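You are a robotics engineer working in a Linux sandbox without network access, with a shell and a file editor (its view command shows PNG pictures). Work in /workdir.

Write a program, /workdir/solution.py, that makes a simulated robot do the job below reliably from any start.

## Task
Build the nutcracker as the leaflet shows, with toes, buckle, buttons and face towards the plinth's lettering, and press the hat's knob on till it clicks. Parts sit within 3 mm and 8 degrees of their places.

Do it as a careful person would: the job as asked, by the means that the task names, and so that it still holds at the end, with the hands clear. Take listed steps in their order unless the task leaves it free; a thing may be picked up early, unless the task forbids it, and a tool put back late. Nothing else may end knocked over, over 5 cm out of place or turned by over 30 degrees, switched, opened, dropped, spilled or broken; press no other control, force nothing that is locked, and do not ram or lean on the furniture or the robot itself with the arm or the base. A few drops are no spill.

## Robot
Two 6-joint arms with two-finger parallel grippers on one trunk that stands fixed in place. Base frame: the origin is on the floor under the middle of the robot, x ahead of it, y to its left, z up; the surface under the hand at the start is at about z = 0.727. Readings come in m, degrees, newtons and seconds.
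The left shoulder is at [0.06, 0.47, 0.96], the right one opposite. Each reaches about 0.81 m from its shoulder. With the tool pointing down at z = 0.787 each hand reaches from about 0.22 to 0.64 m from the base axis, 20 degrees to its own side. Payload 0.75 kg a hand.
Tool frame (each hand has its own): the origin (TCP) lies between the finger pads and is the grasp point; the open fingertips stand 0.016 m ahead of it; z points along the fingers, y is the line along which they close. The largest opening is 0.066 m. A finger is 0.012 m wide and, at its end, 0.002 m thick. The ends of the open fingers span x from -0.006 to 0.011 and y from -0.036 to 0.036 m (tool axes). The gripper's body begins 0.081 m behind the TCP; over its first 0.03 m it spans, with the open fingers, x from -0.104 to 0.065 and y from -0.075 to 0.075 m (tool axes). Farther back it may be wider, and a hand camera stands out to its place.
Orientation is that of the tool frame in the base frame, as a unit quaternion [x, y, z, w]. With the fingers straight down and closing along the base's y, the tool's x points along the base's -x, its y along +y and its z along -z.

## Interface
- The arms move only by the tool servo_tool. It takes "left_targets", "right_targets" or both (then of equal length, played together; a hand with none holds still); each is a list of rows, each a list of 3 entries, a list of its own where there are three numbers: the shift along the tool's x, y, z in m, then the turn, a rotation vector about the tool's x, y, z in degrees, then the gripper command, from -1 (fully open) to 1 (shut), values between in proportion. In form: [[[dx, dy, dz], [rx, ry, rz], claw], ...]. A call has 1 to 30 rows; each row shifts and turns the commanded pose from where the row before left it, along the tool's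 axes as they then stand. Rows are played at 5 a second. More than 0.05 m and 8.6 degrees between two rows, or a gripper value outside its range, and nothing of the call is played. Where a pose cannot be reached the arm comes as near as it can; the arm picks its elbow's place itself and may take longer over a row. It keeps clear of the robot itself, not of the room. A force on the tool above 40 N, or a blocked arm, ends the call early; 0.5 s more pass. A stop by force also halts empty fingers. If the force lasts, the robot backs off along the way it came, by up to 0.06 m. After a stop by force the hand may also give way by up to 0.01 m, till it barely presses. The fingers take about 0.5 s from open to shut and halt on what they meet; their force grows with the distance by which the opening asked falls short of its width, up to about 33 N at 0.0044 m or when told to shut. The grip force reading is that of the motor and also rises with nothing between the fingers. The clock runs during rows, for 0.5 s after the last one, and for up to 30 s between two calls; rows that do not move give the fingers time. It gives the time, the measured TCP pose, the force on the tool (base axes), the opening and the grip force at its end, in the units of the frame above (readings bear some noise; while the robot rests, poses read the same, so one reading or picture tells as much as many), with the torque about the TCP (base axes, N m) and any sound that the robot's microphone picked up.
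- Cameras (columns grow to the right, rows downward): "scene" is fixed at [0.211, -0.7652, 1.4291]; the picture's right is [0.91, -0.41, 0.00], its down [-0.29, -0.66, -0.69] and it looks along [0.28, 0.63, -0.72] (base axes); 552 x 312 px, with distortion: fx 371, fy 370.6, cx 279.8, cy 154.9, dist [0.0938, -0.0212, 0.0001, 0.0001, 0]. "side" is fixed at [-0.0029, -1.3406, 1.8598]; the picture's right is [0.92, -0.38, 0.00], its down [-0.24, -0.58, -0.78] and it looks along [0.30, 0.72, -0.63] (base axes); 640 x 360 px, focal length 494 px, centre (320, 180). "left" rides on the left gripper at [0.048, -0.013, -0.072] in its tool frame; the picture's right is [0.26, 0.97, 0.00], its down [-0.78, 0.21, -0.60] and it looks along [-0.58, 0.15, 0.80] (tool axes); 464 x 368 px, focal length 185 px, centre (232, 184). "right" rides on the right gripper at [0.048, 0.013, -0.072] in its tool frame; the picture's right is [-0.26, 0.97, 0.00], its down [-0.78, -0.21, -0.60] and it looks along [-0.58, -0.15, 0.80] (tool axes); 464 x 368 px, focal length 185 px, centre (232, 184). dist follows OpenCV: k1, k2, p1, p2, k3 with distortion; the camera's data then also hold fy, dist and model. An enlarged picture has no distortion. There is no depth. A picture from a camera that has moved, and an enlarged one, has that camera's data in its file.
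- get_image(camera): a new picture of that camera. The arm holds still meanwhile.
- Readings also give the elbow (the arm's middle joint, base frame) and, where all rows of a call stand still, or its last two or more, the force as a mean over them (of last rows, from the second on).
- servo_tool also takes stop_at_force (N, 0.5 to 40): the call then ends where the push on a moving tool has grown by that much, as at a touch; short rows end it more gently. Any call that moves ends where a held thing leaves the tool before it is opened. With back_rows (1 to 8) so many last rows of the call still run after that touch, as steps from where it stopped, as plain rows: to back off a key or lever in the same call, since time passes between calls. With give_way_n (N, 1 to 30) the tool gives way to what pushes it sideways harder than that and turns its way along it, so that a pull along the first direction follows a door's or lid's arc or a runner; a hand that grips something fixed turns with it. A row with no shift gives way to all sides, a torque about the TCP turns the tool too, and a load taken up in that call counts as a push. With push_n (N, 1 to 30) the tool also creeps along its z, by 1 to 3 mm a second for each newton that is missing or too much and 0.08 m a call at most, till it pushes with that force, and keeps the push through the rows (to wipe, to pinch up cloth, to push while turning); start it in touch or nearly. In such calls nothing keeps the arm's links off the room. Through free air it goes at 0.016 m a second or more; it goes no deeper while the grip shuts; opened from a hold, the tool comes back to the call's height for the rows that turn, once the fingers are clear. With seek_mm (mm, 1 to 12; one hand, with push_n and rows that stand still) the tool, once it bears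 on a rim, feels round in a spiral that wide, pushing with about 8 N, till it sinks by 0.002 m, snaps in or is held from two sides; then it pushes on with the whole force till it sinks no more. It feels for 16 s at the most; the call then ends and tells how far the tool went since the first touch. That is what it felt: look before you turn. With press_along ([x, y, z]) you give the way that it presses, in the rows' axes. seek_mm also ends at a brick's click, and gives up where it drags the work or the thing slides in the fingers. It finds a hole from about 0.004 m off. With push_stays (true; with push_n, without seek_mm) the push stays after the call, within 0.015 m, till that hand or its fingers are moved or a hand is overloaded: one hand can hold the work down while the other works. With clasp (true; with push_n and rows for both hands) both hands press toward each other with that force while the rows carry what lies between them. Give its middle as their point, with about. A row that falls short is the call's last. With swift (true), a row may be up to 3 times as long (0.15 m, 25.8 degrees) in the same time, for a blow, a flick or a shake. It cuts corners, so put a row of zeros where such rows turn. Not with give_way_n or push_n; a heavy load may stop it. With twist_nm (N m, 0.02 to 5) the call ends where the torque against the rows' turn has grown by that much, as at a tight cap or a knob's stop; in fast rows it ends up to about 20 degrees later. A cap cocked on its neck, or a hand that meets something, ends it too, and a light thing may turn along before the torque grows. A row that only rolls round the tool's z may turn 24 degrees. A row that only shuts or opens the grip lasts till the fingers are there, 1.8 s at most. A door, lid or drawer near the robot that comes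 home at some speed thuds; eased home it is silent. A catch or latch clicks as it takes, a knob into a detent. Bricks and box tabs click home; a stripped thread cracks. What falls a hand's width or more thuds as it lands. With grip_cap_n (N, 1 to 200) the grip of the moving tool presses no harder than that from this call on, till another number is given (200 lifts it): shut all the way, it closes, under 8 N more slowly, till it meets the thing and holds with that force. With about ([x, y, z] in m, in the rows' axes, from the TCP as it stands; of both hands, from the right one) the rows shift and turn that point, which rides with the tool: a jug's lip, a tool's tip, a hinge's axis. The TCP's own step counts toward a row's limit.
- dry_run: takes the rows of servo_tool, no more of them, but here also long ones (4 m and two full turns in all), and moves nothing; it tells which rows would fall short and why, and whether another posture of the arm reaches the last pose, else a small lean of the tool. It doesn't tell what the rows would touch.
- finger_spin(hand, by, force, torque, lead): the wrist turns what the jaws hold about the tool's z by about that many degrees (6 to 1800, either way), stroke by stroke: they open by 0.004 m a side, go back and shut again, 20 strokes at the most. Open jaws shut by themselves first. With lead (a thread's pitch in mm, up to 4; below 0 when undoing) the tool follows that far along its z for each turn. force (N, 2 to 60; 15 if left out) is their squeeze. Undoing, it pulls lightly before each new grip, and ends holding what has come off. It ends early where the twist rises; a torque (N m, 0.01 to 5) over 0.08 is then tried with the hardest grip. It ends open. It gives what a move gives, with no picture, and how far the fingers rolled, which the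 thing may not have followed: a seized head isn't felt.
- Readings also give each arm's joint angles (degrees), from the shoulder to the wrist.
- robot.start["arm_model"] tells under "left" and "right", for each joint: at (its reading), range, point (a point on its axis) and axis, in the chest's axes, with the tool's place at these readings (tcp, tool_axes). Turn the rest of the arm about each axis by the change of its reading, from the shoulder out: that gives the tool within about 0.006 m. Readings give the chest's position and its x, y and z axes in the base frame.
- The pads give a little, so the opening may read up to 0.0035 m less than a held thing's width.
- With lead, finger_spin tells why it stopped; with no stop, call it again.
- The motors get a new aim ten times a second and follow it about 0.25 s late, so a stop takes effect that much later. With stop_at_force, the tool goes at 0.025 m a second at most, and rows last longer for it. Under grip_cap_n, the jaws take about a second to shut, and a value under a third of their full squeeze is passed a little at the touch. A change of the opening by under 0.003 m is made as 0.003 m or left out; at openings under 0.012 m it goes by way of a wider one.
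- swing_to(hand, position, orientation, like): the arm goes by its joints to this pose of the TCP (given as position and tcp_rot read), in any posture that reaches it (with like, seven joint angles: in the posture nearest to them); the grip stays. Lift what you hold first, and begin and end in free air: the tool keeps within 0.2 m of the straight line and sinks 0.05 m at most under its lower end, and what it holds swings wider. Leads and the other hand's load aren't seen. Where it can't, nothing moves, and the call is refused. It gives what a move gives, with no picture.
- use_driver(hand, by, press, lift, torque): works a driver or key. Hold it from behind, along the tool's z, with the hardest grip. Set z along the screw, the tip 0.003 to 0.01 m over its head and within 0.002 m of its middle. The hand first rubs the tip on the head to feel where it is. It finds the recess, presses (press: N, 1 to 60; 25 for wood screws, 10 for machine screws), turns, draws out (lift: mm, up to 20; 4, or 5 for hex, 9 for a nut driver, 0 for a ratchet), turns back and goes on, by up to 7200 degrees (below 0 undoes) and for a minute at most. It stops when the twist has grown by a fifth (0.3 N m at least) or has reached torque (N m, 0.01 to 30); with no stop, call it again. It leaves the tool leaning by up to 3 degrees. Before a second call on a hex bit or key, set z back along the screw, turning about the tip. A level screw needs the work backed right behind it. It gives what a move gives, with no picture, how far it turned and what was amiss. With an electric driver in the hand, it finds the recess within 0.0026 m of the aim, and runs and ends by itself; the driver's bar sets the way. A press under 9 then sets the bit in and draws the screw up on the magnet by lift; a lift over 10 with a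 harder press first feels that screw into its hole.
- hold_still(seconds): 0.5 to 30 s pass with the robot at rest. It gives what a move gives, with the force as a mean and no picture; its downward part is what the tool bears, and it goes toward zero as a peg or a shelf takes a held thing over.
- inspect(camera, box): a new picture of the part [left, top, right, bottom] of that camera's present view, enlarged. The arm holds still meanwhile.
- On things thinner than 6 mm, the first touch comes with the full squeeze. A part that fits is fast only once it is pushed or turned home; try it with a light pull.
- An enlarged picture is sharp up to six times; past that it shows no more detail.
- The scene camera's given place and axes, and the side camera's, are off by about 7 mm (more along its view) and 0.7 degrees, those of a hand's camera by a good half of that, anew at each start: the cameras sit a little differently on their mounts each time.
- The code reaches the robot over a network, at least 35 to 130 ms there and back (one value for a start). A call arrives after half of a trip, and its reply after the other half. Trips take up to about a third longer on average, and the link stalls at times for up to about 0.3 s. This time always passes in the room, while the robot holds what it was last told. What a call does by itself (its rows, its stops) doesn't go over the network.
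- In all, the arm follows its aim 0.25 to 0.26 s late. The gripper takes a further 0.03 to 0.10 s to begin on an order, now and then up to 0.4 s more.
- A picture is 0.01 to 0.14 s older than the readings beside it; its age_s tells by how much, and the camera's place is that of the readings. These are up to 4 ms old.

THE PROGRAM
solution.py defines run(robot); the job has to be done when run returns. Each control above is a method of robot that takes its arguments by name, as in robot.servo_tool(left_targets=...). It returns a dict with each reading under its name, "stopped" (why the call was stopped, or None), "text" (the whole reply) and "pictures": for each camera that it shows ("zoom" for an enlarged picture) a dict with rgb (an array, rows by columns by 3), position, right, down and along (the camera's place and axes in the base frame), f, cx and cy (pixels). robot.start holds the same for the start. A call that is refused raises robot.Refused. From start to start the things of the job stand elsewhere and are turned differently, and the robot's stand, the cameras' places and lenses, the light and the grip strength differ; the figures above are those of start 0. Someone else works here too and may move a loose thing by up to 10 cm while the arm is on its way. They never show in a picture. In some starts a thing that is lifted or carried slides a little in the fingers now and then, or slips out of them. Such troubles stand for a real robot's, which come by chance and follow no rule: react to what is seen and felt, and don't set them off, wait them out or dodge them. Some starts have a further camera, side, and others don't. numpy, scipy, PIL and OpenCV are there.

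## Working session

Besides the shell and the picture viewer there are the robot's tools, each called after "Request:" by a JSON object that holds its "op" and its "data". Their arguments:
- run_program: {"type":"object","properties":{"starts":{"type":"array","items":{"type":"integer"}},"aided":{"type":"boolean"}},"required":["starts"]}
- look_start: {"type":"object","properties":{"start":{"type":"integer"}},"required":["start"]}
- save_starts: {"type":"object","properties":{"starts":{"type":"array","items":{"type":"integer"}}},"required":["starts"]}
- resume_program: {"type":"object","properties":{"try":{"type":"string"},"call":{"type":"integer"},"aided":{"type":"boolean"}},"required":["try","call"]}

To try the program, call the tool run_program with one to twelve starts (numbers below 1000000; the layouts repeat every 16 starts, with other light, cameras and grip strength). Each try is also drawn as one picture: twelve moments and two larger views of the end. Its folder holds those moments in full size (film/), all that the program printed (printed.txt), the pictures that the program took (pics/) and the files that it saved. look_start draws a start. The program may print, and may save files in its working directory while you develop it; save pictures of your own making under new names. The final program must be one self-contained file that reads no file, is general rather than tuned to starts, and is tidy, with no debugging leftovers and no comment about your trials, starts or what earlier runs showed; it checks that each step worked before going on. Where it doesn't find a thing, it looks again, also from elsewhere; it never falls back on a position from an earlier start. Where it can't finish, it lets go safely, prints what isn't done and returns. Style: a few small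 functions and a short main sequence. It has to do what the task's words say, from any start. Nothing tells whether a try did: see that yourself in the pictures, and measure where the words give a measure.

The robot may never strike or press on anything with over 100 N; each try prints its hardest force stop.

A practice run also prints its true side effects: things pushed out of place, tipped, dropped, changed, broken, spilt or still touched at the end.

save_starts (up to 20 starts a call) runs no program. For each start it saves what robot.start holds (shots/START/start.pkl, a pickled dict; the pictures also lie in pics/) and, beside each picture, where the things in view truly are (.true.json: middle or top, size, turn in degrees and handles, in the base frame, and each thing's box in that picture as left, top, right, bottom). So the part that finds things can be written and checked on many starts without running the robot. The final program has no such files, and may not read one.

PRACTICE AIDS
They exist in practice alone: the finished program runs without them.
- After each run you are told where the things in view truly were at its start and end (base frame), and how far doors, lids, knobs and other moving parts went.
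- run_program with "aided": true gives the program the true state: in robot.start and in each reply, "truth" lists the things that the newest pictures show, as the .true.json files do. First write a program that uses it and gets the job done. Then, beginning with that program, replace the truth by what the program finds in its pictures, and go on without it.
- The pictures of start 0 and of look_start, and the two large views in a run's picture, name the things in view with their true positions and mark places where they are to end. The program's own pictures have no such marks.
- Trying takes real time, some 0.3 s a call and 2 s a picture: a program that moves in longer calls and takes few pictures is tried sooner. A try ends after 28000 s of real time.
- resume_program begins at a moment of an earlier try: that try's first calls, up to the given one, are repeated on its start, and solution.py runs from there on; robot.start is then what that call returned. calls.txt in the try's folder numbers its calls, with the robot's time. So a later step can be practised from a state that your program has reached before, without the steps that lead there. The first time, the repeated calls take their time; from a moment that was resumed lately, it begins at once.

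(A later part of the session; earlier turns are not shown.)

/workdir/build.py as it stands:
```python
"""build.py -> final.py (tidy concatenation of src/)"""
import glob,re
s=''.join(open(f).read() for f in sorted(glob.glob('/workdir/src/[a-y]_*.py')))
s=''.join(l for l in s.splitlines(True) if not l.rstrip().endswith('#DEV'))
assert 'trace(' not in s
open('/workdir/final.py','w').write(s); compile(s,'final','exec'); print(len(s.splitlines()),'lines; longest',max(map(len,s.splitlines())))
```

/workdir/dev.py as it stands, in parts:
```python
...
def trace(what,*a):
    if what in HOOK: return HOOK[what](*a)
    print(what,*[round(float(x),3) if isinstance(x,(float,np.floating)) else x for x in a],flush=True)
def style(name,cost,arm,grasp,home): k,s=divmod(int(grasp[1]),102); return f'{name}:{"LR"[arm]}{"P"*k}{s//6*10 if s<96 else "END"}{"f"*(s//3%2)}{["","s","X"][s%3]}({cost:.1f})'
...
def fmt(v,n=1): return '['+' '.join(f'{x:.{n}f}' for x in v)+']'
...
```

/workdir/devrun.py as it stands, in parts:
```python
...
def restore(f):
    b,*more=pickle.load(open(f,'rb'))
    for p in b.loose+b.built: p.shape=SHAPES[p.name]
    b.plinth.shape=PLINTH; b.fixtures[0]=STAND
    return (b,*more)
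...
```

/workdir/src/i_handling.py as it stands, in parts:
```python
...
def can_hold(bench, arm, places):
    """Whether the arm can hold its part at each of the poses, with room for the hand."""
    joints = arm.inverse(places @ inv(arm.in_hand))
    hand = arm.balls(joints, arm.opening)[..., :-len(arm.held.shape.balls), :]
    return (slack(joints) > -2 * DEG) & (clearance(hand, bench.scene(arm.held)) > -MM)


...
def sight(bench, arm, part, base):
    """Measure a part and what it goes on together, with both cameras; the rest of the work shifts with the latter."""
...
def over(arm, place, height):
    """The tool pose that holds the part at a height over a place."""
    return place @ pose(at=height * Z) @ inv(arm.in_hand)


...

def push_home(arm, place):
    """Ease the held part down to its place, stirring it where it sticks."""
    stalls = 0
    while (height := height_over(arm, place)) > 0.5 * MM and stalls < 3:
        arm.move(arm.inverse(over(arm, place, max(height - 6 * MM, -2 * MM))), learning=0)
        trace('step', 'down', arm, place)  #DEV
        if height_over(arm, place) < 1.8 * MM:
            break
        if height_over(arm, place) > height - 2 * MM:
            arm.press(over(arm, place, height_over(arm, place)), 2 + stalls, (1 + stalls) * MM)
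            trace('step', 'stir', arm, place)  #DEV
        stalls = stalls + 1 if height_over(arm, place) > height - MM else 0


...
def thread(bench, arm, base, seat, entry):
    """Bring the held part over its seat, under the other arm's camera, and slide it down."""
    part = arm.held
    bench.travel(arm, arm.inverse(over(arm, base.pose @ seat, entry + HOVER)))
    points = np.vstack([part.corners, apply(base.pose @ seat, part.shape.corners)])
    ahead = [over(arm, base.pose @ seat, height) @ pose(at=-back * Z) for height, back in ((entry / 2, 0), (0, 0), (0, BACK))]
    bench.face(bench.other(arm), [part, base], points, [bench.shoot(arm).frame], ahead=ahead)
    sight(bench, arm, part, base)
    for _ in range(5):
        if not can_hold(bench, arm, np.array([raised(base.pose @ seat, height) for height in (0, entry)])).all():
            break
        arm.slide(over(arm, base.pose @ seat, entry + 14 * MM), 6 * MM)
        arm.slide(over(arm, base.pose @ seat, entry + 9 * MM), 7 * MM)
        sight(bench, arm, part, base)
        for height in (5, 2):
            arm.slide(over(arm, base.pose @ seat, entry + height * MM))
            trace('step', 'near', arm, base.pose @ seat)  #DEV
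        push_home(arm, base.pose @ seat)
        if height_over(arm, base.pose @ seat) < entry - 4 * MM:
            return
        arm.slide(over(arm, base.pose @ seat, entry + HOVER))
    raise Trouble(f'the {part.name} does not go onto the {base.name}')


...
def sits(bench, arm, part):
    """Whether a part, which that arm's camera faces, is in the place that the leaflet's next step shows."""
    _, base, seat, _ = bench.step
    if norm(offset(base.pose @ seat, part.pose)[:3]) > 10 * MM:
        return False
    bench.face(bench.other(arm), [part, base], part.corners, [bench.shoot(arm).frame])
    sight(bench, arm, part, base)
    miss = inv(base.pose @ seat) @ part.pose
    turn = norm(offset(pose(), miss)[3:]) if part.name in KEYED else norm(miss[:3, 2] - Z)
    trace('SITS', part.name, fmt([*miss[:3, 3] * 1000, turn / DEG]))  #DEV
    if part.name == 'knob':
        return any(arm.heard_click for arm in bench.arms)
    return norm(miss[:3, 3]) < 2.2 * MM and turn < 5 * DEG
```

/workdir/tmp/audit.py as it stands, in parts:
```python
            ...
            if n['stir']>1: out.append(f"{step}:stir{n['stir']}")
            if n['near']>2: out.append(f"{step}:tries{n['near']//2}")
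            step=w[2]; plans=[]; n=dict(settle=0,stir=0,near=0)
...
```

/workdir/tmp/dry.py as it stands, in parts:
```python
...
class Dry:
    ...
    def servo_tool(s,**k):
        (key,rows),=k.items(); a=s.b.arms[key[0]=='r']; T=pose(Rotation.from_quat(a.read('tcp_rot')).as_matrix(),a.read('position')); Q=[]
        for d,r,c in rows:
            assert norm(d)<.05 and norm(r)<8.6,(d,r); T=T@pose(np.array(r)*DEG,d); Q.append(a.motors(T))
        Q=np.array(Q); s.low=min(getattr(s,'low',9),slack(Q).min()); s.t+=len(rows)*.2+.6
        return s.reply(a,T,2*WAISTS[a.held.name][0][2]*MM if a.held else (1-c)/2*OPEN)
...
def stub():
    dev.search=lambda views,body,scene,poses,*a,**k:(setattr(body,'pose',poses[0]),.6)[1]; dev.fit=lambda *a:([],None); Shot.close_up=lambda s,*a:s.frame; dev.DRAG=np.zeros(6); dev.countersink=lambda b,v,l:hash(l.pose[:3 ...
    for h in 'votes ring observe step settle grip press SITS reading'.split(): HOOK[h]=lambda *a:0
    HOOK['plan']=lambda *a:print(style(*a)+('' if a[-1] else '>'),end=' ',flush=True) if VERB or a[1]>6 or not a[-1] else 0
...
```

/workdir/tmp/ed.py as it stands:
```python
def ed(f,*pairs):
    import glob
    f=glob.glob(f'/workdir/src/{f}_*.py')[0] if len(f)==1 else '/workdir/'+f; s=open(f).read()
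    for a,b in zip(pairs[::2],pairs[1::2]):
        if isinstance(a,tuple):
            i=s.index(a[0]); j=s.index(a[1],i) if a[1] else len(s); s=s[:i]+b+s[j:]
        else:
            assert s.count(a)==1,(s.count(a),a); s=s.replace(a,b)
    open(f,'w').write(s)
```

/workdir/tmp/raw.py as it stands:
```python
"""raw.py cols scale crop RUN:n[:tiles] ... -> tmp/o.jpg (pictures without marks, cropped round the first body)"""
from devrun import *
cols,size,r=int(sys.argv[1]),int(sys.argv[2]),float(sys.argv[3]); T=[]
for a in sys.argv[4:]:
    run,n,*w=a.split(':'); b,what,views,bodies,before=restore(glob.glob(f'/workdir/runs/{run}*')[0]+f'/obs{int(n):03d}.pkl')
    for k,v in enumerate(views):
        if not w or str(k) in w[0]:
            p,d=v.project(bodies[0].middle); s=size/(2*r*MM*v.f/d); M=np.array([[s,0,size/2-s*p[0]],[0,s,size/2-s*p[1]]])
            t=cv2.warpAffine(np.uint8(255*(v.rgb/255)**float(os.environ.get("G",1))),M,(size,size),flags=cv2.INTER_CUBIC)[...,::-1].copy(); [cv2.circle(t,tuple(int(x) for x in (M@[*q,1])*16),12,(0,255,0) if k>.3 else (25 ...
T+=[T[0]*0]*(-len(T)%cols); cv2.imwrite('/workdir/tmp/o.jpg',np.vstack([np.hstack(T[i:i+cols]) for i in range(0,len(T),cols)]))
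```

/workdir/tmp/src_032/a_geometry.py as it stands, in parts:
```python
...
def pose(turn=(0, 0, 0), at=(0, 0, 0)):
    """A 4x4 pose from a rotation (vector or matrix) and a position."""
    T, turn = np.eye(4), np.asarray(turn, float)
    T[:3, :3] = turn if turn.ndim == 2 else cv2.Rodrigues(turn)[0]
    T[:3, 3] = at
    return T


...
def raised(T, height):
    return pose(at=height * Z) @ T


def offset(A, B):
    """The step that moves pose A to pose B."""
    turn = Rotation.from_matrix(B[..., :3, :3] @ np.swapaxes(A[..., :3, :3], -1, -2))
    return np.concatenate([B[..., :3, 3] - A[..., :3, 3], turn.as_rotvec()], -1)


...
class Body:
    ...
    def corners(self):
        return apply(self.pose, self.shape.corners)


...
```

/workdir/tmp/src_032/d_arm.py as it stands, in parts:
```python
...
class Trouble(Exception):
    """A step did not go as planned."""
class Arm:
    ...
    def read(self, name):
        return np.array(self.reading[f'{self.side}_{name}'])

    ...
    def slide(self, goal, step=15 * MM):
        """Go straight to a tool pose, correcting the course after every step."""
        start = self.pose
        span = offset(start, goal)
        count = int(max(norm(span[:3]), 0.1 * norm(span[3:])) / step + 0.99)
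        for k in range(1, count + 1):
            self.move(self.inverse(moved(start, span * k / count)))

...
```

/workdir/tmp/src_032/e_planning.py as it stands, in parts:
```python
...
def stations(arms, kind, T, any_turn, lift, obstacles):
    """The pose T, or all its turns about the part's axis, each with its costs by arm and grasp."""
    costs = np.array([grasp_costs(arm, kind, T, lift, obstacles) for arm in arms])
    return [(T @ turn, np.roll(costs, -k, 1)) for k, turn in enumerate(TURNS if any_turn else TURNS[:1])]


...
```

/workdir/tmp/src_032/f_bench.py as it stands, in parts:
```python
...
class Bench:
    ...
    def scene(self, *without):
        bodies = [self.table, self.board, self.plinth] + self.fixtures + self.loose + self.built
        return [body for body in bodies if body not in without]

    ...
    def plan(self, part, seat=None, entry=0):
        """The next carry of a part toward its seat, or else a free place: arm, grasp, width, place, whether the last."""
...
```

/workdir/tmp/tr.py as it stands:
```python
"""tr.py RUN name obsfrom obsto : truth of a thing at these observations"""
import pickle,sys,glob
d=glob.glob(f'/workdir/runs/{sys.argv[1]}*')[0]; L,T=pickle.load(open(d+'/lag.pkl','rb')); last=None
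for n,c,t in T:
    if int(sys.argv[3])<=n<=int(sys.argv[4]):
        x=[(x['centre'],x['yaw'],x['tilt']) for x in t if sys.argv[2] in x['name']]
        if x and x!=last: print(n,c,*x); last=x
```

View /workdir/tmp/o.jpg

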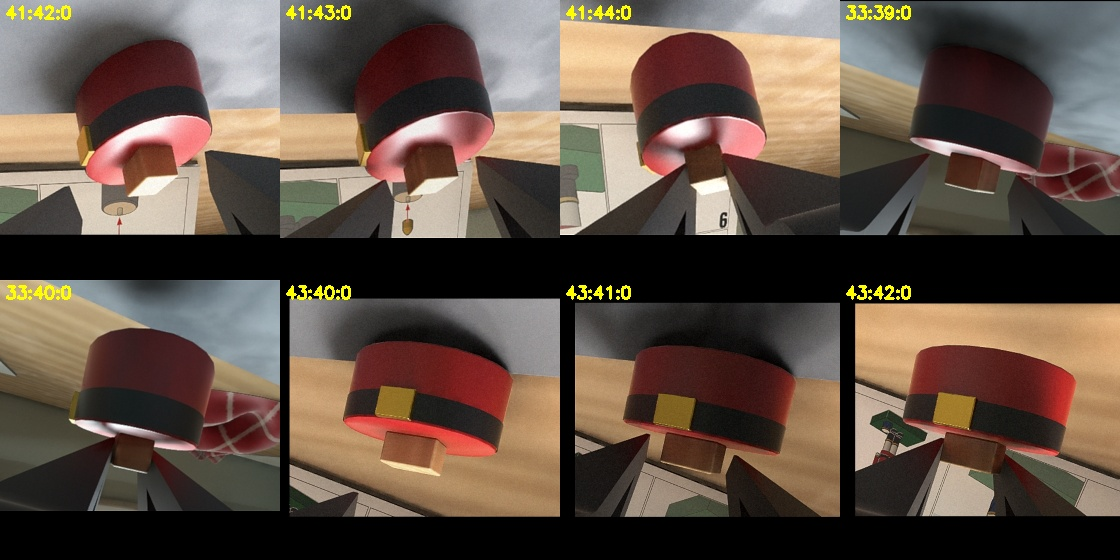

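```bash
cd /workdir && cat > tmp/e.py <<'E'
import sys; sys.path.insert(0,'tmp')
from ed import ed
ed('b',"(34, 11.5, 11.5)","(32.5, 11.5, 11.5)")
ed('h',"0.39, 0.27, 0.2 ","0.39, 0.27, 0.15 ")
ed('d',"""        reading = self.robot.servo_tool(**{f'{self.side}_targets': rows})
""","""        try:
            reading = self.robot.servo_tool(**{f'{self.side}_targets': rows})
        except self.robot.Refused as refusal:
            raise Trouble(f'a move of the {self.side} arm was refused: {refusal}') from refusal
""")
ed('a',"import collections\n",'''"""Builds the nutcracker kit on its plinth, in the leaflet's order, and presses the hat's knob on till it clicks.

Things are found and measured by fitting the edges of their models to pictures from the two hand cameras.
The arms are first calibrated on the plinth. Then, for each step, one arm takes the part (setting it down and gripping
it anew if no single grasp serves), the other arm's camera watches it onto its seat, and both check how it sits.
"""
import collections
''')
E
./py tmp/e.py; for d in runs/03[12]*; do echo $(grep -h "^SITS \(boot\|head\|chest\)" $d/log.txt | awk '{gsub(/[][]/,""); printf "%s%s ", substr($2,1,2), $6}') "|" $(grep VERDICT $d/log.txt | grep -o "\(bo\|he\|ch\)[0-9]/[-+0-9]*" | cut -c1,2,5-); done; grep -n "refusal" src/*.py
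```

```text
bo0.9 bo0.3 ch1.3 he1.9 | bo+0 bo+0 ch+0 he-1
bo0.7 bo1.9 ch0.7 he0.8 | bo+0 bo+2 ch+0 he+0
bo0.8 bo0.2 ch1.6 he0.9 | bo+0 bo+1 ch+0 he-1
bo2.0 bo3.1 ch0.8 he0.2 | bo+0 bo+1 ch+1 he+0
bo1.3 bo0.4 ch0.5 he0.2 | bo+0 bo+1 ch+0 he+1
bo5.0 bo0.8 bo4.3 ch1.4 he0.3 | bo+0 bo-4 ch-1 he-2
bo0.5 bo0.4 ch0.8 he1.0 | bo+1 bo+0 ch+0 he+1
bo0.4 bo0.8 ch0.4 he139.7 he153.2 he136.5 he72.3 he0.3 | bo+0 bo+0 ch-2 he-2
bo2.8 bo1.6 ch0.6 he1.0 | bo+4 bo-1 ch-1 he-1
bo0.3 bo1.8 ch0.6 he0.3 | bo+1 bo+3 ch+0 he-1
bo0.8 bo0.3 ch1.4 he0.3 | bo+0 bo+1 ch+2 he+2
bo0.4 bo0.6 ch1.0 he0.4 | bo+0 bo-1 ch+0 he+0
bo0.4 bo0.2 ch1.1 he0.5 | bo+0 bo-1 ch-1 he+0
bo1.7 bo0.5 ch1.2 he0.8 | bo+1 bo+0 ch+1 he+2
bo0.9 bo6.5 bo0.9 ch1.8 he0.5 | bo+0 bo+0 ch+0 he+0
bo1.1 bo0.9 ch0.6 he0.9 | bo+2 bo+1 ch+1 he+2
src/d_arm.py:159:        except self.robot.Refused as refusal:
src/d_arm.py:160:            raise Trouble(f'a move of the {self.side} arm was refused: {refusal}') from refusal
src/d_arm.py:171:        except self.robot.Refused as refusal:
src/d_arm.py:172:            trace('REFUSED', str(refusal)[:200])  #DEV
```

```bash
cd /workdir && sed -i 's/turn < 5 \* DEG/turn < 4.5 * DEG/' src/i_handling.py && ./py tmp/dry.py 29 && ./py build.py && cat solution.py
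```

```text
29 L13: skirt:RP50s(10.2)> TROUBLE 8 the head does not go onto the chest | t1580 n790 low-12 cpu56
1614 lines; longest 134
import sys; sys.path.insert(0,'/workdir')
from devrun import run
```

```bash
cd /workdir && cat > tmp/e.py <<'E'
import sys; sys.path.insert(0,'tmp')
from ed import ed
ed('i',"def push_home(",'''def approach(bench, arm, place, heights):
    """Bring the held part to each of the heights over a place, if it lies in the fingers so that it can go there."""
    turn = norm(offset(arm.held.pose, place)[3:])
    if turn > 35 * DEG or not can_hold(bench, arm, np.array([place, raised(place, heights[-1])])).all():
        raise Trouble(f'the {arm.held.name} has shifted too far in the fingers')
    for height in heights:
        arm.slide(over(arm, place, height), 7 * MM)
        trace('step', 'near', arm, place)  #DEV


def push_home(''',
("        if not can_hold(bench, arm, np.array([raised(base.pose","        push_home(arm, base"),
'''        approach(bench, arm, base.pose @ seat, (entry + 14 * MM, entry + 9 * MM))
        sight(bench, arm, part, base)
        approach(bench, arm, base.pose @ seat, (entry + 5 * MM, entry + 2 * MM))
''')
s=open('tmp/dry.py').read().replace("dev.orient=","dev.face_merits=lambda *a:np.eye(360)[0]; dev.orient="); open('tmp/dry.py','w').write(s)
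s=open('tmp/audit.py').read().replace("n['near']>2","n['near']>4").replace("n['near']//2","n['near']//4"); open('tmp/audit.py','w').write(s)
E
./py tmp/e.py; (./py tmp/dry.py 29 5 > tmp/d1.txt 2>&1 & ./py tmp/dry.py 30 31 > tmp/d2.txt 2>&1; wait); cat tmp/d1.txt tmp/d2.txt
```

```text
29 L13: skirt:RP50s(10.2)> | t1388 n700 low0 cpu54
5 L5: boot:L40f(3.8)> leg:L60s(5.7)> skirt:LP50(9.3)> head:R110f(7.1)> head:R50(3.3)> drum:L70s(8.0) | t1626 n833 low1 cpu83
30 L14: leg:L120fs(7.5)> head:L110s(14.7)> | t1408 n730 low-1 cpu75
31 L15: boot:L80fs(6.6)> skirt:LP60(8.6)> chest:R20(3.9)> | t1544 n788 low-2 cpu66
```

Request:
{"op": "run_program", "data": {"starts": [161,165,166,168,169,173,174,175], "aided": true}}

```text
start 161: the program ran to its end; ended at 2159 s after 1253 calls; force stops 0; side effects: none; picture: runs/033_start161/film.png
truly, at the start (base frame, m): green plinth middle [0.377, 0.173, 0.797], turned -173.0 degrees; black boot middle [0.285, 0.336, 0.755], turned -72.0 degrees; white leg middle [0.404, 0.291, 0.755], turned -84.0 degrees; black boot middle [0.556, 0.219, 0.755], turned -38.0 degrees; white leg middle [0.261, 0.254, 0.754], turned -129.0 degrees; belted coat skirt middle [0.516, 0.292, 0.752], turned -60.0 degrees; red chest middle [0.562, -0.027, 0.768], turned 83.0 degrees; red arm middle [0.502, -0.191, 0.761], turned -121.0 degrees; red arm middle [0.427, -0.246, 0.761], turned -158.0 degrees; painted head middle [0.419, -0.066, 0.761], turned 93.0 degrees; tall black hat middle [0.312, 0.028, 0.759], turned -48.0 degrees; blue drum middle [0.442, 0.501, 0.74], turned 103.0 degrees; gold hat knob middle [0.542, 0.118, 0.742], turned 167.0 degrees; grey project board middle [0.418, 0.142, 0.728], turned -84.0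 degrees
truly, at the end (base frame, m): green plinth middle [0.377, 0.172, 0.797], turned -173.0 degrees; black boot middle [0.363, 0.168, 0.785], turned -173.0 degrees; white leg middle [0.393, 0.163, 0.826], turned 82.0 degrees; black boot middle [0.392, 0.171, 0.785], turned -173.0 degrees; white leg middle [0.365, 0.16, 0.826], turned 98.0 degrees; belted coat skirt middle [0.379, 0.162, 0.864], turned -172.0 degrees; red chest middle [0.379, 0.162, 0.904], turned -172.0 degrees; red arm middle [0.417, 0.167, 0.902], turned -14.0 degrees; red arm middle [0.34, 0.156, 0.902], turned -51.0 degrees; painted head middle [0.378, 0.165, 0.951], turned -173.0 degrees; tall black hat middle [0.379, 0.162, 0.992], turned -42.0 degrees; blue drum middle [0.32, 0.19, 0.774], turned 79.0 degrees; gold hat knob middle [0.379, 0.162, 1.02], turned -179.0 degrees

start 165: the program ran to its end; ended at 2319 s after 1385 calls; force stops 0; side effects: none; picture: runs/033_start165/film.png
truly, at the start (base frame, m): green plinth middle [0.471, -0.029, 0.796], turned -122.0 degrees; black boot middle [0.589, 0.09, 0.755], turned -115.0 degrees; white leg middle [0.513, 0.114, 0.754], turned -36.0 degrees; black boot middle [0.408, 0.124, 0.755], turned -178.0 degrees; white leg middle [0.481, 0.321, 0.733], turned -126.0 degrees; belted coat skirt middle [0.692, 0.092, 0.751], turned 11.0 degrees; red chest middle [0.437, -0.191, 0.767], turned -122.0 degrees; red arm middle [0.26, -0.345, 0.761], turned -152.0 degrees; red arm middle [0.391, -0.39, 0.761], turned 71.0 degrees; painted head middle [0.573, -0.252, 0.74], turned 62.0 degrees; tall black hat middle [0.284, -0.103, 0.758], turned -167.0 degrees; blue drum middle [0.662, 0.28, 0.738], turned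 -36.0 degrees; gold hat knob middle [0.361, -0.025, 0.742], turned 43.0 degrees; grey project board middle [0.471, -0.029, 0.728], turned -122.0 degrees
truly, at the end (base frame, m): green plinth middle [0.475, -0.028, 0.796], turned -123.0 degrees; black boot middle [0.469, -0.041, 0.785], turned -122.0 degrees; white leg middle [0.491, -0.021, 0.826], turned -135.0 degrees; black boot middle [0.484, -0.018, 0.785], turned -119.0 degrees; white leg middle [0.476, -0.045, 0.826], turned 25.0 degrees; belted coat skirt middle [0.483, -0.033, 0.863], turned -122.0 degrees; red chest middle [0.483, -0.033, 0.903], turned -122.0 degrees; red arm middle [0.463, -0.066, 0.901], turned 16.0 degrees; red arm middle [0.504, 0.0, 0.901], turned 37.0 degrees; painted head middle [0.391, 0.077, 0.76], turned -35.0 degrees; tall black hat middle [0.284, -0.103, 0.758], turned -167.0 degrees; blue drum middle [0.662, 0.28, 0.738], turned -36.0 degrees; gold hat knob middle [0.362, -0.024, 0.742], turned 41.0 degrees; grey project board middle [0.471, -0.029, 0.728], turned -122.0 degrees; nutcracker leaflet middle [0.733, -0.276, 0.854], turned -109.0 degrees

start 166: the program ran to its end; ended at 2181 s after 1408 calls; force stops 0; side effects: none; picture: runs/033_start166/film.png
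truly, at the start (base frame, m): green plinth middle [0.433, -0.021, 0.804], turned -93.0 degrees; black boot middle [0.345, -0.159, 0.762], turned 76.0 degrees; white leg middle [0.441, 0.129, 0.762], turned -93.0 degrees; black boot middle [0.626, 0.167, 0.74], turned 80.0 degrees; white leg middle [0.332, 0.213, 0.762], turned -145.0 degrees; belted coat skirt middle [0.526, 0.161, 0.759], turned -103.0 degrees; red chest middle [0.533, -0.195, 0.775], turned -102.0 degrees; red arm middle [0.299, -0.353, 0.768], turned 119.0 degrees; red arm middle [0.344, -0.402, 0.768], turned 24.0 degrees; painted head middle [0.291, 0.021, 0.768], turned -18.0 degrees; tall black hat middle [0.309, -0.089, 0.766], turned 121.0 degrees; blue drum middle [0.566, 0.293, 0.759], turned 98.0 degrees; gold hat knob middle [0.48, -0.198, 0.749], turned -51.0 degrees; grey project board middle [0.433, -0.021, 0.735], turned -93.0 degrees; nutcracker leaflet middle [0.729, -0.186, 0.862], turned -99.0 degrees
truly, at the end (base frame, m): green plinth middle [0.381, -0.065, 0.804], turned -99.0 degrees; black boot middle [0.385, -0.052, 0.792], turned -98.0 degrees; white leg middle [0.393, -0.053, 0.833], turned -62.0 degrees; black boot middle [0.381, -0.08, 0.792], turned -96.0 degrees; white leg middle [0.389, -0.081, 0.833], turned 82.0 degrees; belted coat skirt middle [0.391, -0.067, 0.871], turned -98.0 degrees; red chest middle [0.391, -0.066, 0.911], turned -97.0 degrees; red arm middle [0.396, -0.028, 0.909], turned 7.0 degrees; red arm middle [0.386, -0.105, 0.909], turned -103.0 degrees; painted head middle [0.388, -0.066, 0.958], turned -99.0 degrees; tall black hat middle [0.391, -0.067, 0.999], turned -172.0 degrees; blue drum middle [0.348, -0.116, 0.781], turned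 49.0 degrees; gold hat knob middle [0.391, -0.067, 1.027], turned 169.0 degrees

start 168: the program ran to its end; ended at 2423 s after 1409 calls; force stops 0; side effects: none; picture: runs/033_start168/film.png
truly, at the start (base frame, m): green plinth middle [0.335, 0.188, 0.808], turned 27.0 degrees; black boot middle [0.289, 0.383, 0.766], turned -115.0 degrees; white leg middle [0.319, 0.299, 0.765], turned -31.0 degrees; black boot middle [0.431, 0.356, 0.766], turned -142.0 degrees; white leg middle [0.208, 0.402, 0.756], turned 81.0 degrees; belted coat skirt middle [0.393, 0.419, 0.763], turned 21.0 degrees; red chest middle [0.532, 0.025, 0.779], turned 29.0 degrees; red arm middle [0.604, -0.128, 0.772], turned -21.0 degrees; red arm middle [0.524, -0.138, 0.772], turned -33.0 degrees; painted head middle [0.323, -0.036, 0.771], turned 139.0 degrees; tall black hat middle [0.517, 0.26, 0.77], turned -93.0 degrees; blue drum middle [0.324, 0.476, 0.763], turned 36.0 degrees; gold hat knob middle [0.552, 0.108, 0.753], turned 174.0 degrees; grey project board middle [0.379, 0.202, 0.739], turned -77.0 degrees; nutcracker leaflet middle [0.713, 0.131, 0.866], turned -76.0 degrees; red napkin middle [0.589, 0.655, 0.747], its own corners [[0.612, 0.696, 0.734], [0.691, 0.642, 0.738], [0.606, 0.514, 0.734], [0.475, 0.749, 0.735]], 38% lying open
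truly, at the end (base frame, m): green plinth middle [0.335, 0.189, 0.808], turned 28.0 degrees; black boot middle [0.346, 0.198, 0.796], turned 28.0 degrees; white leg middle [0.318, 0.191, 0.837], turned 36.0 degrees; black boot middle [0.321, 0.185, 0.796], turned 27.0 degrees; white leg middle [0.343, 0.204, 0.837], turned -109.0 degrees; belted coat skirt middle [0.33, 0.198, 0.874], turned 28.0 degrees; red chest middle [0.33, 0.198, 0.914], turned 28.0 degrees; red arm middle [0.365, 0.216, 0.913], turned -90.0 degrees; red arm middle [0.296, 0.18, 0.913], turned -65.0 degrees; painted head middle [0.332, 0.196, 0.962], turned 28.0 degrees; tall black hat middle [0.331, 0.199, 1.002], turned -115.0 degrees; blue drum middle [0.395, 0.192, 0.785], turned 13.0 degrees; gold hat knob middle [0.331, 0.199, 1.031], turned 79.0 degrees

start 169: the program ran to its end; ended at 2033 s after 1249 calls; force stops 0; side effects: none; picture: runs/033_start169/film.png
truly, at the start (base frame, m): green plinth middle [0.422, 0.022, 0.813], turned -82.0 degrees; black boot middle [0.555, 0.035, 0.771], turned -135.0 degrees; white leg middle [0.401, 0.171, 0.77], turned -82.0 degrees; black boot middle [0.295, 0.148, 0.771], turned 4.0 degrees; white leg middle [0.311, 0.205, 0.77], turned 138.0 degrees; belted coat skirt middle [0.289, 0.028, 0.768], turned 4.0 degrees; red chest middle [0.559, -0.171, 0.784], turned 85.0 degrees; red arm middle [0.358, -0.363, 0.777], turned -61.0 degrees; red arm middle [0.443, -0.377, 0.777], turned -113.0 degrees; painted head middle [0.462, -0.149, 0.776], turned -41.0 degrees; tall black hat middle [0.373, -0.153, 0.775], turned 72.0 degrees; blue drum middle [0.469, 0.356, 0.768], turned 19.0 degrees; gold hat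 knob middle [0.363, -0.097, 0.758], turned 121.0 degrees; grey project board middle [0.422, 0.022, 0.744], turned -82.0 degrees
truly, at the end (base frame, m): green plinth middle [0.423, 0.019, 0.813], turned -82.0 degrees; black boot middle [0.423, 0.033, 0.801], turned -83.0 degrees; white leg middle [0.431, 0.034, 0.842], turned -33.0 degrees; black boot middle [0.427, 0.005, 0.801], turned -82.0 degrees; white leg middle [0.435, 0.006, 0.842], turned 130.0 degrees; belted coat skirt middle [0.433, 0.02, 0.879], turned -82.0 degrees; red chest middle [0.433, 0.02, 0.919], turned -81.0 degrees; red arm middle [0.427, 0.058, 0.918], turned -83.0 degrees; red arm middle [0.439, -0.018, 0.918], turned 14.0 degrees; painted head middle [0.43, 0.02, 0.967], turned -81.0 degrees; tall black hat middle [0.433, 0.02, 1.007], turned 1.0 degrees; blue drum middle [0.405, -0.039, 0.79], turned -44.0 degrees; gold hat knob middle [0.433, 0.02, 1.036], turned -42.0 degrees

start 173: the program ran to its end; ended at 2271 s after 1365 calls; force stops 0; side effects: none; picture: runs/033_start173/film.png
truly, at the start (base frame, m): green plinth middle [0.446, 0.041, 0.801], turned -169.0 degrees; black boot middle [0.583, 0.083, 0.759], turned 136.0 degrees; white leg middle [0.483, 0.151, 0.758], turned -83.0 degrees; black boot middle [0.463, 0.232, 0.759], turned -63.0 degrees; white leg middle [0.299, 0.172, 0.737], turned -87.0 degrees; belted coat skirt middle [0.642, -0.005, 0.756], turned 5.0 degrees; red chest middle [0.625, -0.204, 0.772], turned -94.0 degrees; red arm middle [0.637, -0.371, 0.765], turned 139.0 degrees; red arm middle [0.485, -0.287, 0.769], turned -83.0 degrees; painted head middle [0.501, -0.095, 0.764], turned 92.0 degrees; tall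 black hat middle [0.414, -0.226, 0.763], turned -173.0 degrees; blue drum middle [0.569, 0.327, 0.756], turned -132.0 degrees; gold hat knob middle [0.547, -0.193, 0.746], turned -148.0 degrees; grey project board middle [0.502, 0.003, 0.732], turned -83.0 degrees
truly, at the end (base frame, m): green plinth middle [0.448, 0.04, 0.801], turned -169.0 degrees; black boot middle [0.462, 0.04, 0.789], turned -170.0 degrees; white leg middle [0.463, 0.033, 0.83], turned 0.0 degrees; black boot middle [0.434, 0.035, 0.789], turned -167.0 degrees; white leg middle [0.436, 0.027, 0.83], turned 138.0 degrees; belted coat skirt middle [0.449, 0.03, 0.867], turned -170.0 degrees; red chest middle [0.449, 0.03, 0.907], turned -170.0 degrees; red arm middle [0.411, 0.023, 0.906], turned 159.0 degrees; red arm middle [0.488, 0.036, 0.906], turned 7.0 degrees; painted head middle [0.449, 0.033, 0.955], turned -172.0 degrees; tall black hat middle [0.45, 0.03, 0.995], turned -176.0 degrees; blue drum middle [0.569, 0.327, 0.756], turned -132.0 degrees; gold hat knob middle [0.546, -0.192, 0.746], turned 152.0 degrees; grey project board middle [0.503, 0.003, 0.732], turned -83.0 degrees

start 174: the program ran to its end; ended at 1946 s after 1180 calls; force stops 0; side effects: none; picture: runs/033_start174/film.png
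truly, at the start (base frame, m): green plinth middle [0.444, 0.111, 0.809], turned 83.0 degrees; black boot middle [0.394, 0.322, 0.767], turned -150.0 degrees; white leg middle [0.391, 0.252, 0.767], turned 38.0 degrees; black boot middle [0.279, 0.094, 0.767], turned -60.0 degrees; white leg middle [0.21, 0.297, 0.745], turned -93.0 degrees; belted coat skirt middle [0.471, 0.314, 0.764], turned 17.0 degrees; red chest middle [0.491, -0.099, 0.78], turned -7.0 degrees; red arm middle [0.485, -0.279, 0.773], turned -35.0 degrees; red arm middle [0.585, -0.244, 0.773], turned -140.0 degrees; painted head middle [0.63, 0.069, 0.754], turned 104.0 degrees; tall black hat middle [0.329, -0.051, 0.771], turned 84.0 degrees; blue drum middle [0.363, 0.449, 0.75], turned 7.0 degrees; gold hat knob middle [0.38, -0.045, 0.754], turned -27.0 degrees; grey project board middle [0.413, 0.089, 0.74], turned -83.0 degrees
truly, at the end (base frame, m): green plinth middle [0.445, 0.111, 0.809], turned 82.0 degrees; black boot middle [0.445, 0.125, 0.797], turned 83.0 degrees; white leg middle [0.433, 0.098, 0.838], turned 101.0 degrees; black boot middle [0.441, 0.097, 0.797], turned 82.0 degrees; white leg middle [0.437, 0.126, 0.838], turned 17.0 degrees; belted coat skirt middle [0.435, 0.112, 0.876], turned 81.0 degrees; red chest middle [0.436, 0.113, 0.916], turned 80.0 degrees; red arm middle [0.442, 0.151, 0.914], turned -14.0 degrees; red arm middle [0.429, 0.075, 0.914], turned -70.0 degrees; painted head middle [0.439, 0.112, 0.963], turned 80.0 degrees; tall black hat middle [0.436, 0.113, 1.004], turned 94.0 degrees; blue drum middle [0.478, 0.161, 0.786], turned -158.0 degrees; gold hat knob middle [0.436, 0.113, 1.032], turned -104.0 degrees

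start 175: the program ran to its end; ended at 2510 s after 1506 calls; force stops 0; side effects: none; picture: runs/033_start175/film.png
truly, at the start (base frame, m): green plinth middle [0.448, 0.098, 0.801], turned 113.0 degrees; black boot middle [0.294, 0.168, 0.738], turned -74.0 degrees; white leg middle [0.464, 0.247, 0.759], turned -33.0 degrees; black boot middle [0.36, 0.268, 0.76], turned -16.0 degrees; white leg middle [0.295, 0.078, 0.738], turned 91.0 degrees; belted coat skirt middle [0.631, 0.07, 0.753], turned -95.0 degrees; red chest middle [0.547, -0.104, 0.772], turned -94.0 degrees; red arm middle [0.528, -0.294, 0.766], turned -152.0 degrees; red arm middle [0.401, -0.275, 0.766], turned 96.0 degrees; painted head middle [0.476, -0.117, 0.765], turned -148.0 degrees; tall black hat middle [0.338, -0.046, 0.763], turned -172.0 degrees; blue drum middle [0.592, 0.397, 0.757], turned 49.0 degrees; gold hat knob middle [0.494, -0.039, 0.747], turned -6.0 degrees; grey project board middle [0.472, 0.092, 0.733], turned -94.0 degrees
truly, at the end (base frame, m): green plinth middle [0.449, 0.096, 0.801], turned 113.0 degrees; black boot middle [0.452, 0.082, 0.79], turned 113.0 degrees; white leg middle [0.445, 0.079, 0.831], turned -115.0 degrees; black boot middle [0.441, 0.108, 0.79], turned 114.0 degrees; white leg middle [0.435, 0.105, 0.83], turned -136.0 degrees; belted coat skirt middle [0.44, 0.092, 0.868], turned 114.0 degrees; red chest middle [0.44, 0.092, 0.908], turned 114.0 degrees; red arm middle [0.424, 0.128, 0.906], turned -176.0 degrees; red arm middle [0.456, 0.057, 0.906], turned 60.0 degrees; painted head middle [0.443, 0.094, 0.955], turned 115.0 degrees; tall black hat middle [0.44, 0.093, 0.996], turned -147.0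 degrees; blue drum middle [0.451, 0.156, 0.779], turned 4.0 degrees; gold hat knob middle [0.44, 0.093, 1.024], turned 114.0 degrees
```

```bash
cd /workdir; ./py tmp/audit.py 033
```

```text
161 | 3r:boot24(0mm0d) ; boot:settle[-1.9  1.1 -0.9] ; chest:settle[ 1.4 -0.4  2.1] ; SITS knob [0.5 0.1 -0.1 4.8] ; OK ; c1250
165 | 10r:boot26(2mm4d) ; 11h:boot27(1mm1d) ; boot:settle[ 0.2  0.7 -0.6] ; SITS boot [0.1 0.3 0.3 6.7] ; SITS boot [-0.6 -0.1 0.3 8.9] ; boot:L40f(3.9)>boot:R20(0.9)>boot:R20(1.0)>boot:R20(1.0) ; boot:stir4 ; boot:tries3 ; votes [-0.25 0.22] ; 49r:skirt32(0mm1d) ; 50r:skirt26(1mm2d) ; skirt:grip0.023/0.011 ; 51h:skirt28(1mm43d) ; 78e:head29(2mm7d) ; 83s:head31/56(2mm40d) ; Trouble: the head has shifted too far in the fingers. ; 84h:head43(0mm7d) ; Trouble: no grasp takes the head to its place. ; Trouble: no grasp takes the head to its place. ; VERDICT FAIL bo1/+4 bo1/+1 le1 le1 sk0/+1 ch0/+1 ar1 ar1 he237/+88t180 ha315 kn303t90 dr417t90 ; c1382
166 | SITS boot [0.3 -0.1 0.2 4.8] ; boot:settle[-0.4  0.  -0.7] ; boot:tries2 ; Trouble: the skirt is not in the fingers. ; arm:stir5 ; head:settle[ 0.5  0.2 -0.4] ; OK ; c1405
168 | 17r:leg32(1mm0d) ; votes [0.00 0.02] ; 23r:leg30(0mm0d) ; 24h:leg32(0mm1d) ; votes [0.72 0.00] ; Trouble: the chest has shifted too far in the fingers. ; 64s:arm55/62(4mm2d) ; 68r:head26(1mm0d) ; 69r:head26(1mm0d) ; 74e:hat29(1mm0d) ; 75r:hat32(1mm0d) ; OK ; c1406
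169 | 21e:leg8(23mm18d) ; Trouble: the leg is not where it was seen. ; 36r:chest32(1mm0d) ; 37r:chest28(1mm0d) ; 38h:chest23(0mm0d) ; OK ; c1246
173 | 2r:boot19(1mm5d) ; 3r:boot27(1mm4d) ; boot:stir2 ; votes [0.67 0.00] ; 29r:skirt32(0mm2d) ; skirt:grip0.023/0.0108 ; 30h:skirt36(6mm36d) ; 65e:hat3(20mm10d) ; Trouble: the hat is not where it was seen. ; 72e:knob20(22mm179d) ; Trouble: the knob is not where it was seen. ; Trouble: no grasp takes the knob to its place. ; Trouble: no grasp takes the knob to its place. ; VERDICT FAIL bo1/-1 bo1/+2 le1 le1 sk1/-1 ch2/-1 ar2 ar1 he1/-3 ha1 kn369t90 dr328 ; c1362
174 | boot:settle[0.2 0.  0.3] ; votes [0.00 0.49] ; votes [0.54 0.00] ; OK ; c1177
175 | 4h:boot50(0mm26d) ; boot:L80fs(7.6)>boot:L80fs(7.4)>boot:L60s(2.9) ; SITS boot [-0.2 0.0 0.3 5.1] ; boot:stir2 ; boot:tries2 ; votes [-0.11 0.30] ; leg:settle[ 0.3 -0.   0. ] ; votes [0.00 0.72] ; 95e:knob21(20mm174d) ; Trouble: the knob is not where it was seen. ; OK ; c1503
```

```bash
cd /workdir && sed -n '/== 8 head/,$p' runs/033_start165/log.txt | grep -v "^  " | cut -c1-150; ./py tmp/tr.py 033_start165 head 70 95; echo; sed -n '/== 10 knob/,$p' runs/033_start173/log.txt | grep -v "^  " | cut -c1-150; grep ^survey runs/033_start17[35]/log.txt | cut -c15-; ./py tmp/tr.py 033_start173 knob 1 95;  ./py tmp/tr.py 033_start175 knob 1 96; ./py tmp/raw.py 4 280 50 033_start165:78 033_start165:79 033_start165:80 033_start165:83:01
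```

```text
== 8 head call 1069 pics 235 t 1750 cpu 127 wall 1923
other 0.287 0.089
other 0.287 0.229
obs78 examine head:0.29 [-0.9 -1.5 -0.7 -5.8 4.2 -0.6] alt [0.86]
other 0.381 0.084
other 0.381 0.309
obs79 examine head:0.38 [0.1 0.3 -0.2 0.2 0.1 0.1] alt [0.84]
other 0.402 0.077
other 0.402 0.394
obs80 examine head:0.40 [0.2 0.5 -0.2 14.2 -7.3 0.1] alt [0.97]
plan head:R50(0.9) home
obs81 resting head:0.51 [-0.1 0.3 0.4 0.0 0.1 0.2] 
obs82 resting head:0.50 [0.5 -0.1 0.1 -0.7 -1.2 -0.3] 
grip 0.042 0.0403 25.2
obs83 sight head:0.31 [-0.4 2.0 -0.9 4.4 0.5 39.5] chest:0.56 [-0.1 -0.5 -0.5 -0.3 -0.3 -0.2] 
Trouble: the head has shifted too far in the fingers.
obs84 held head:0.43 [-0.0 -0.0 -0.0 -0.1 0.5 -7.2] 
work 0.611 [-1.2 0.1 0.6]
survey head58(t180) hat54 drum52(t90) knob48(t86) cpu 162
== 8 head call 1212 pics 286 t 2002 cpu 162 wall 2154
obs85 examine head:0.62 [0.9 1.1 -0.5 -0.6 -0.1 -0.2] alt [0.00]
Trouble: no grasp takes the head to its place.
work 0.584 [0.3 -0.0 0.2]
survey head62(t180) knob55(t89) hat53 drum48(t89) cpu 194
== 8 head call 1296 pics 328 t 2155 cpu 194 wall 2297
obs86 examine head:0.65 [0.9 0.3 -0.3 -0.1 -0.3 -0.9] alt [0.00]
Trouble: no grasp takes the head to its place.
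VERDICT FAIL bo1/+4 bo1/+1 le1 le1 sk0/+1 ch0/+1 ar1 ar1 he237/+88t180 ha315 kn303t90 dr417t90
== end call 1382 pics 370 cpu 201 wall 2409 mem 387
70 976 ([0.573, -0.252, 0.74], 62.0, 90)
83 1118 ([0.479, -0.032, 0.968], 75.0, 177)
84 1126 ([0.48, -0.033, 0.987], 74.0, 177)
85 1149 ([0.391, 0.077, 0.76], -35.0, 180)

== 10 knob call 1030 pics 267 t 1734 cpu 112 wall 1853
other 0.196 0.0
other 0.196 0.0
obs72 examine knob:0.20 [21.6 3.4 -1.8 17.2 -26.9 -175.8] alt [0.00]
Trouble: the knob is not where it was seen.
work 0.619 [0.8 1.5 0.1]
survey knob51 drum37 cpu 126
work 0.572 [0.3 -0.3 -0.3]
survey drum69 knob51 cpu 131
== 10 knob call 1164 pics 337 t 1947 cpu 131 wall 2012
other 0.253 0.243
other 0.253 0.664
obs73 examine knob:0.66 [3.6 5.4 11.1 86.7 56.8 -102.0] alt [1.00]
Trouble: no grasp takes the knob to its place.
work 0.645 [-0.3 0.5 0.3]
survey knob55 drum38 cpu 152
work 0.607 [-0.1 -0.4 0.3]
survey drum71 knob55 cpu 158
== 10 knob call 1295 pics 407 t 2159 cpu 158 wall 2175
other 0.315 0.209
other 0.315 0.58
obs74 examine knob:0.58 [3.3 4.8 10.2 83.2 58.9 -98.8] alt [1.00]
Trouble: no grasp takes the knob to its place.
VERDICT FAIL bo1/-1 bo1/+2 le1 le1 sk1/-1 ch2/-1 ar2 ar1 he1/-3 ha1 kn369t90 dr328
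== end call 1362 pics 441 cpu 166 wall 2264 mem 481
173/log.txt:survey boot75 boot74 chest68 arm65 skirt64 hat64 leg63(t88) head63 leg59 arm55 knob49(t86) drum42 cpu 32
173/log.txt:survey hat54 knob52(t86) drum44 cpu 107
173/log.txt:survey knob51 drum37 cpu 126
173/log.txt:survey drum69 knob51 cpu 131
173/log.txt:survey knob55 drum38 cpu 152
173/log.txt:survey drum71 knob55 cpu 158
175/log.txt:survey leg69 boot69 chest64 skirt62(t30) arm59 boot55(t87) arm55 hat53 leg50(t92) knob48(t84) head42 drum38 cpu 59
175/log.txt:survey leg69 boot69 chest64 skirt62(t30) arm59 boot55(t87) arm55 hat53 knob51(t88) leg50(t92) drum44 head42 cpu 76
175/log.txt:survey knob53(t86) drum42 cpu 203
1 6 ([0.547, -0.193, 0.746], -148.0, 90)
4 159 ([0.547, -0.193, 0.746], -151.0, 90)
6 215 ([0.546, -0.192, 0.746], 152.0, 90)
1 6 ([0.494, -0.039, 0.747], -6.0, 90)
9 273 ([0.494, -0.04, 0.747], -64.0, 90)
52 825 ([0.494, -0.04, 0.747], -63.0, 90)
83 1159 ([0.452, -0.071, 0.747], -70.0, 90)
84 1174 ([0.437, -0.087, 0.747], -67.0, 88)
86 1200 ([0.437, -0.086, 0.747], -67.0, 87)
```

View /workdir/tmp/o.jpg

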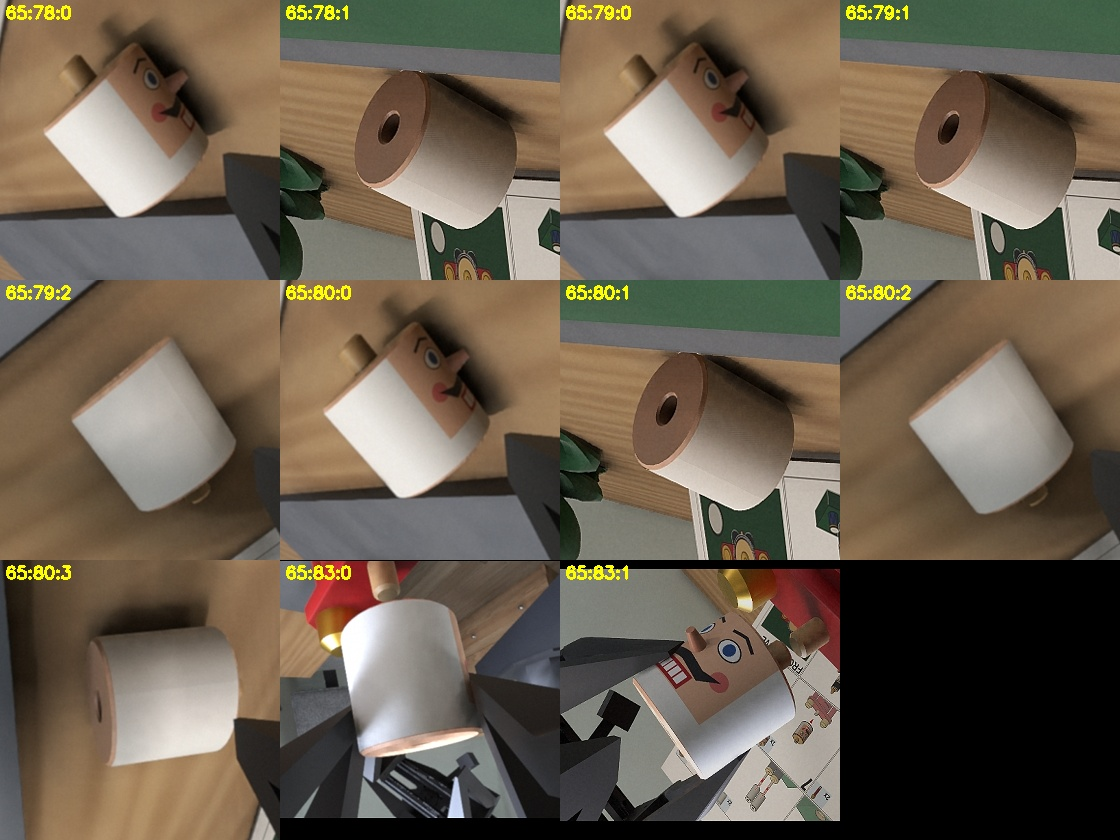

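```bash
cd /workdir && cat > tmp/q.py <<'E'
from devrun import *
b,what,views,(p,),before=restore('runs/033_start173/obs073.pkl')
print(p.middle,p.pose[:3,2],'low',p.corners[:,2].min()-b.board.pose[2,3],'board',b.board.pose[:3,3],np.degrees(np.arctan2(*b.board.pose[1::-1,0])),'leaflet',b.fixtures[1].pose[:3,3],np.degrees(np.arctan2(*b.fixtures[1].pose[1::-1,0])))
for sc in (b.scene(p),b.scene(p,b.fixtures[1]),[]):
    c=stations(b.arms,'knob',p.pose,False,LIFT,sc)[0][1]; print(np.isfinite(c).sum(),c.min())
for f in sorted(glob.glob('runs/033_start173/state*.pkl'),key=lambda f:int(f.split('state')[1][:-4])):
    b=restore(f)[0]; print(f[-8:-4],fmt(b.fixtures[1].pose[:2,3],3),round(np.degrees(np.arctan2(*b.fixtures[1].pose[1::-1,0]))),fmt(b.board.pose[:3,3],4),fmt(b.plinth.pose[2:3,3],4),[fmt(p.middle,3) for p in b.loose if p.name=='knob'])
E
./py tmp/q.py; O=1 ./py tmp/raw.py 6 200 40 033_start173:72 033_start173:73 033_start175:95
```

```text
[ 0.55 -0.2   0.75] [-0.48 -0.88 -0.01] low 0.0009260644017949904 board [ 0.5  -0.    0.74] -83.06604927360553 leaflet [ 0.73 -0.13  0.73] -89.12169539633679
106 1.985292552572913
106 1.985292552572913
1071 0.3753079359422344
e127 [0.731 -0.130] -89 [0.5035 -0.0010 0.7393] [0.7395] ['[0.443 0.081 0.766]']
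e228 [0.731 -0.130] -89 [0.5035 -0.0010 0.7393] [0.7395] ['[0.443 0.081 0.766]']
e318 [0.731 -0.130] -89 [0.5035 -0.0010 0.7393] [0.7394] ['[0.443 0.081 0.766]']
e383 [0.731 -0.130] -89 [0.5035 -0.0010 0.7393] [0.7397] ['[0.443 0.081 0.766]']
e463 [0.731 -0.130] -89 [0.5035 -0.0010 0.7393] [0.7396] ['[0.443 0.081 0.766]']
e588 [0.731 -0.130] -89 [0.5035 -0.0010 0.7393] [0.7394] ['[0.443 0.081 0.766]']
e665 [0.731 -0.130] -89 [0.5035 -0.0010 0.7393] [0.7392] ['[0.443 0.081 0.766]']
e732 [0.731 -0.130] -89 [0.5035 -0.0010 0.7393] [0.7393] ['[0.443 0.081 0.766]']
e806 [0.731 -0.130] -89 [0.5035 -0.0010 0.7393] [0.7394] ['[0.443 0.081 0.766]']
e894 [0.731 -0.130] -89 [0.5035 -0.0010 0.7393] [0.7388] ['[0.443 0.081 0.766]']
e968 [0.732 -0.130] -89 [0.5037 -0.0005 0.7392] [0.7394] ['[0.445 0.081 0.766]']
1030 [0.732 -0.130] -89 [0.5037 -0.0005 0.7392] [0.7393] ['[0.445 0.081 0.766]']
1164 [0.731 -0.130] -89 [0.5038 -0.0007 0.7387] [0.7390] ['[0.548 -0.191 0.748]']
1295 [0.731 -0.129] -89 [0.5034 -0.0007 0.7393] [0.7396] ['[0.548 -0.191 0.748]']
```

View /workdir/tmp/o.jpg

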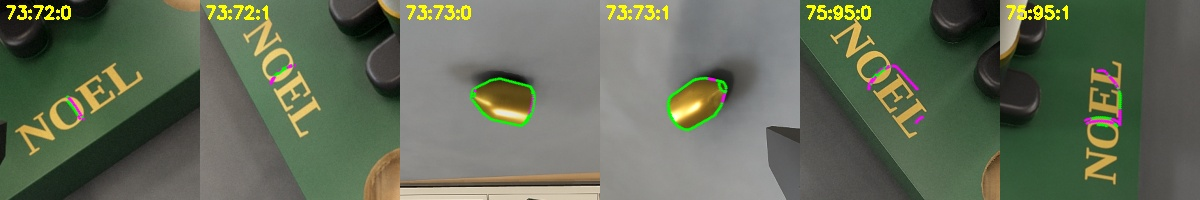

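```bash
cd /workdir && cat > tmp/q.py <<'E'
from devrun import *
b,what,views,(p,),before=restore('runs/033_start173/obs073.pkl')
_,base,seat,e=b.step
def show(c):
    for a in (0,1): print(' ',*[style('',c[a,:,s].min(),a,(0,s),0)[1:] for s in range(c.shape[2]) if np.isfinite(c[a,:,s].min())])
show(stations(b.arms,'knob',p.pose,False,LIFT,b.scene(p))[0][1]); print(base.name,base.pose.round(3))
show(stations(b.arms,'knob',base.pose@seat,False,e+HOVER,b.scene(p))[0][1])
print([(q.name,fmt(q.middle,3)) for q in b.loose],p.rivals)
try: print(b.plan(p,base.pose@seat,e)[2:])
except Trouble as t: print(t)
E
./py tmp/q.py
```

```text
 
  R40fs(4.0) R40fX(9.3) R50s(3.7) R50X(9.2) R50fs(3.7) R50fX(9.2) R60s(3.1) R60X(9.1) R60fs(3.1) R60fX(9.0) R70s(2.5) R70X(8.9) R70fs(2.5) R70fX(8.9) R80s(2.1) R80X(8.9) R80fs(2.1) R80fX(8.9) R90s(2.0) R90X(9.0) R90fs(2.0) R90fX(9.1) R100s(3.0) R100X(9.8) R100fs(3.4) R100fX(10.0) R110X(16.2) RENDs(3.5) RENDX(10.5) RENDfs(3.6) RENDfX(10.5)
hat [[ 1.    0.04 -0.    0.45]
 [-0.04  1.    0.    0.03]
 [ 0.   -0.    1.    0.97]
 [ 0.    0.    0.    1.  ]]
 
 
[('drum', '[0.446 0.028 1.025]'), ('knob', '[0.545 -0.196 0.747]')] []
no grasp takes the knob to its place
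```

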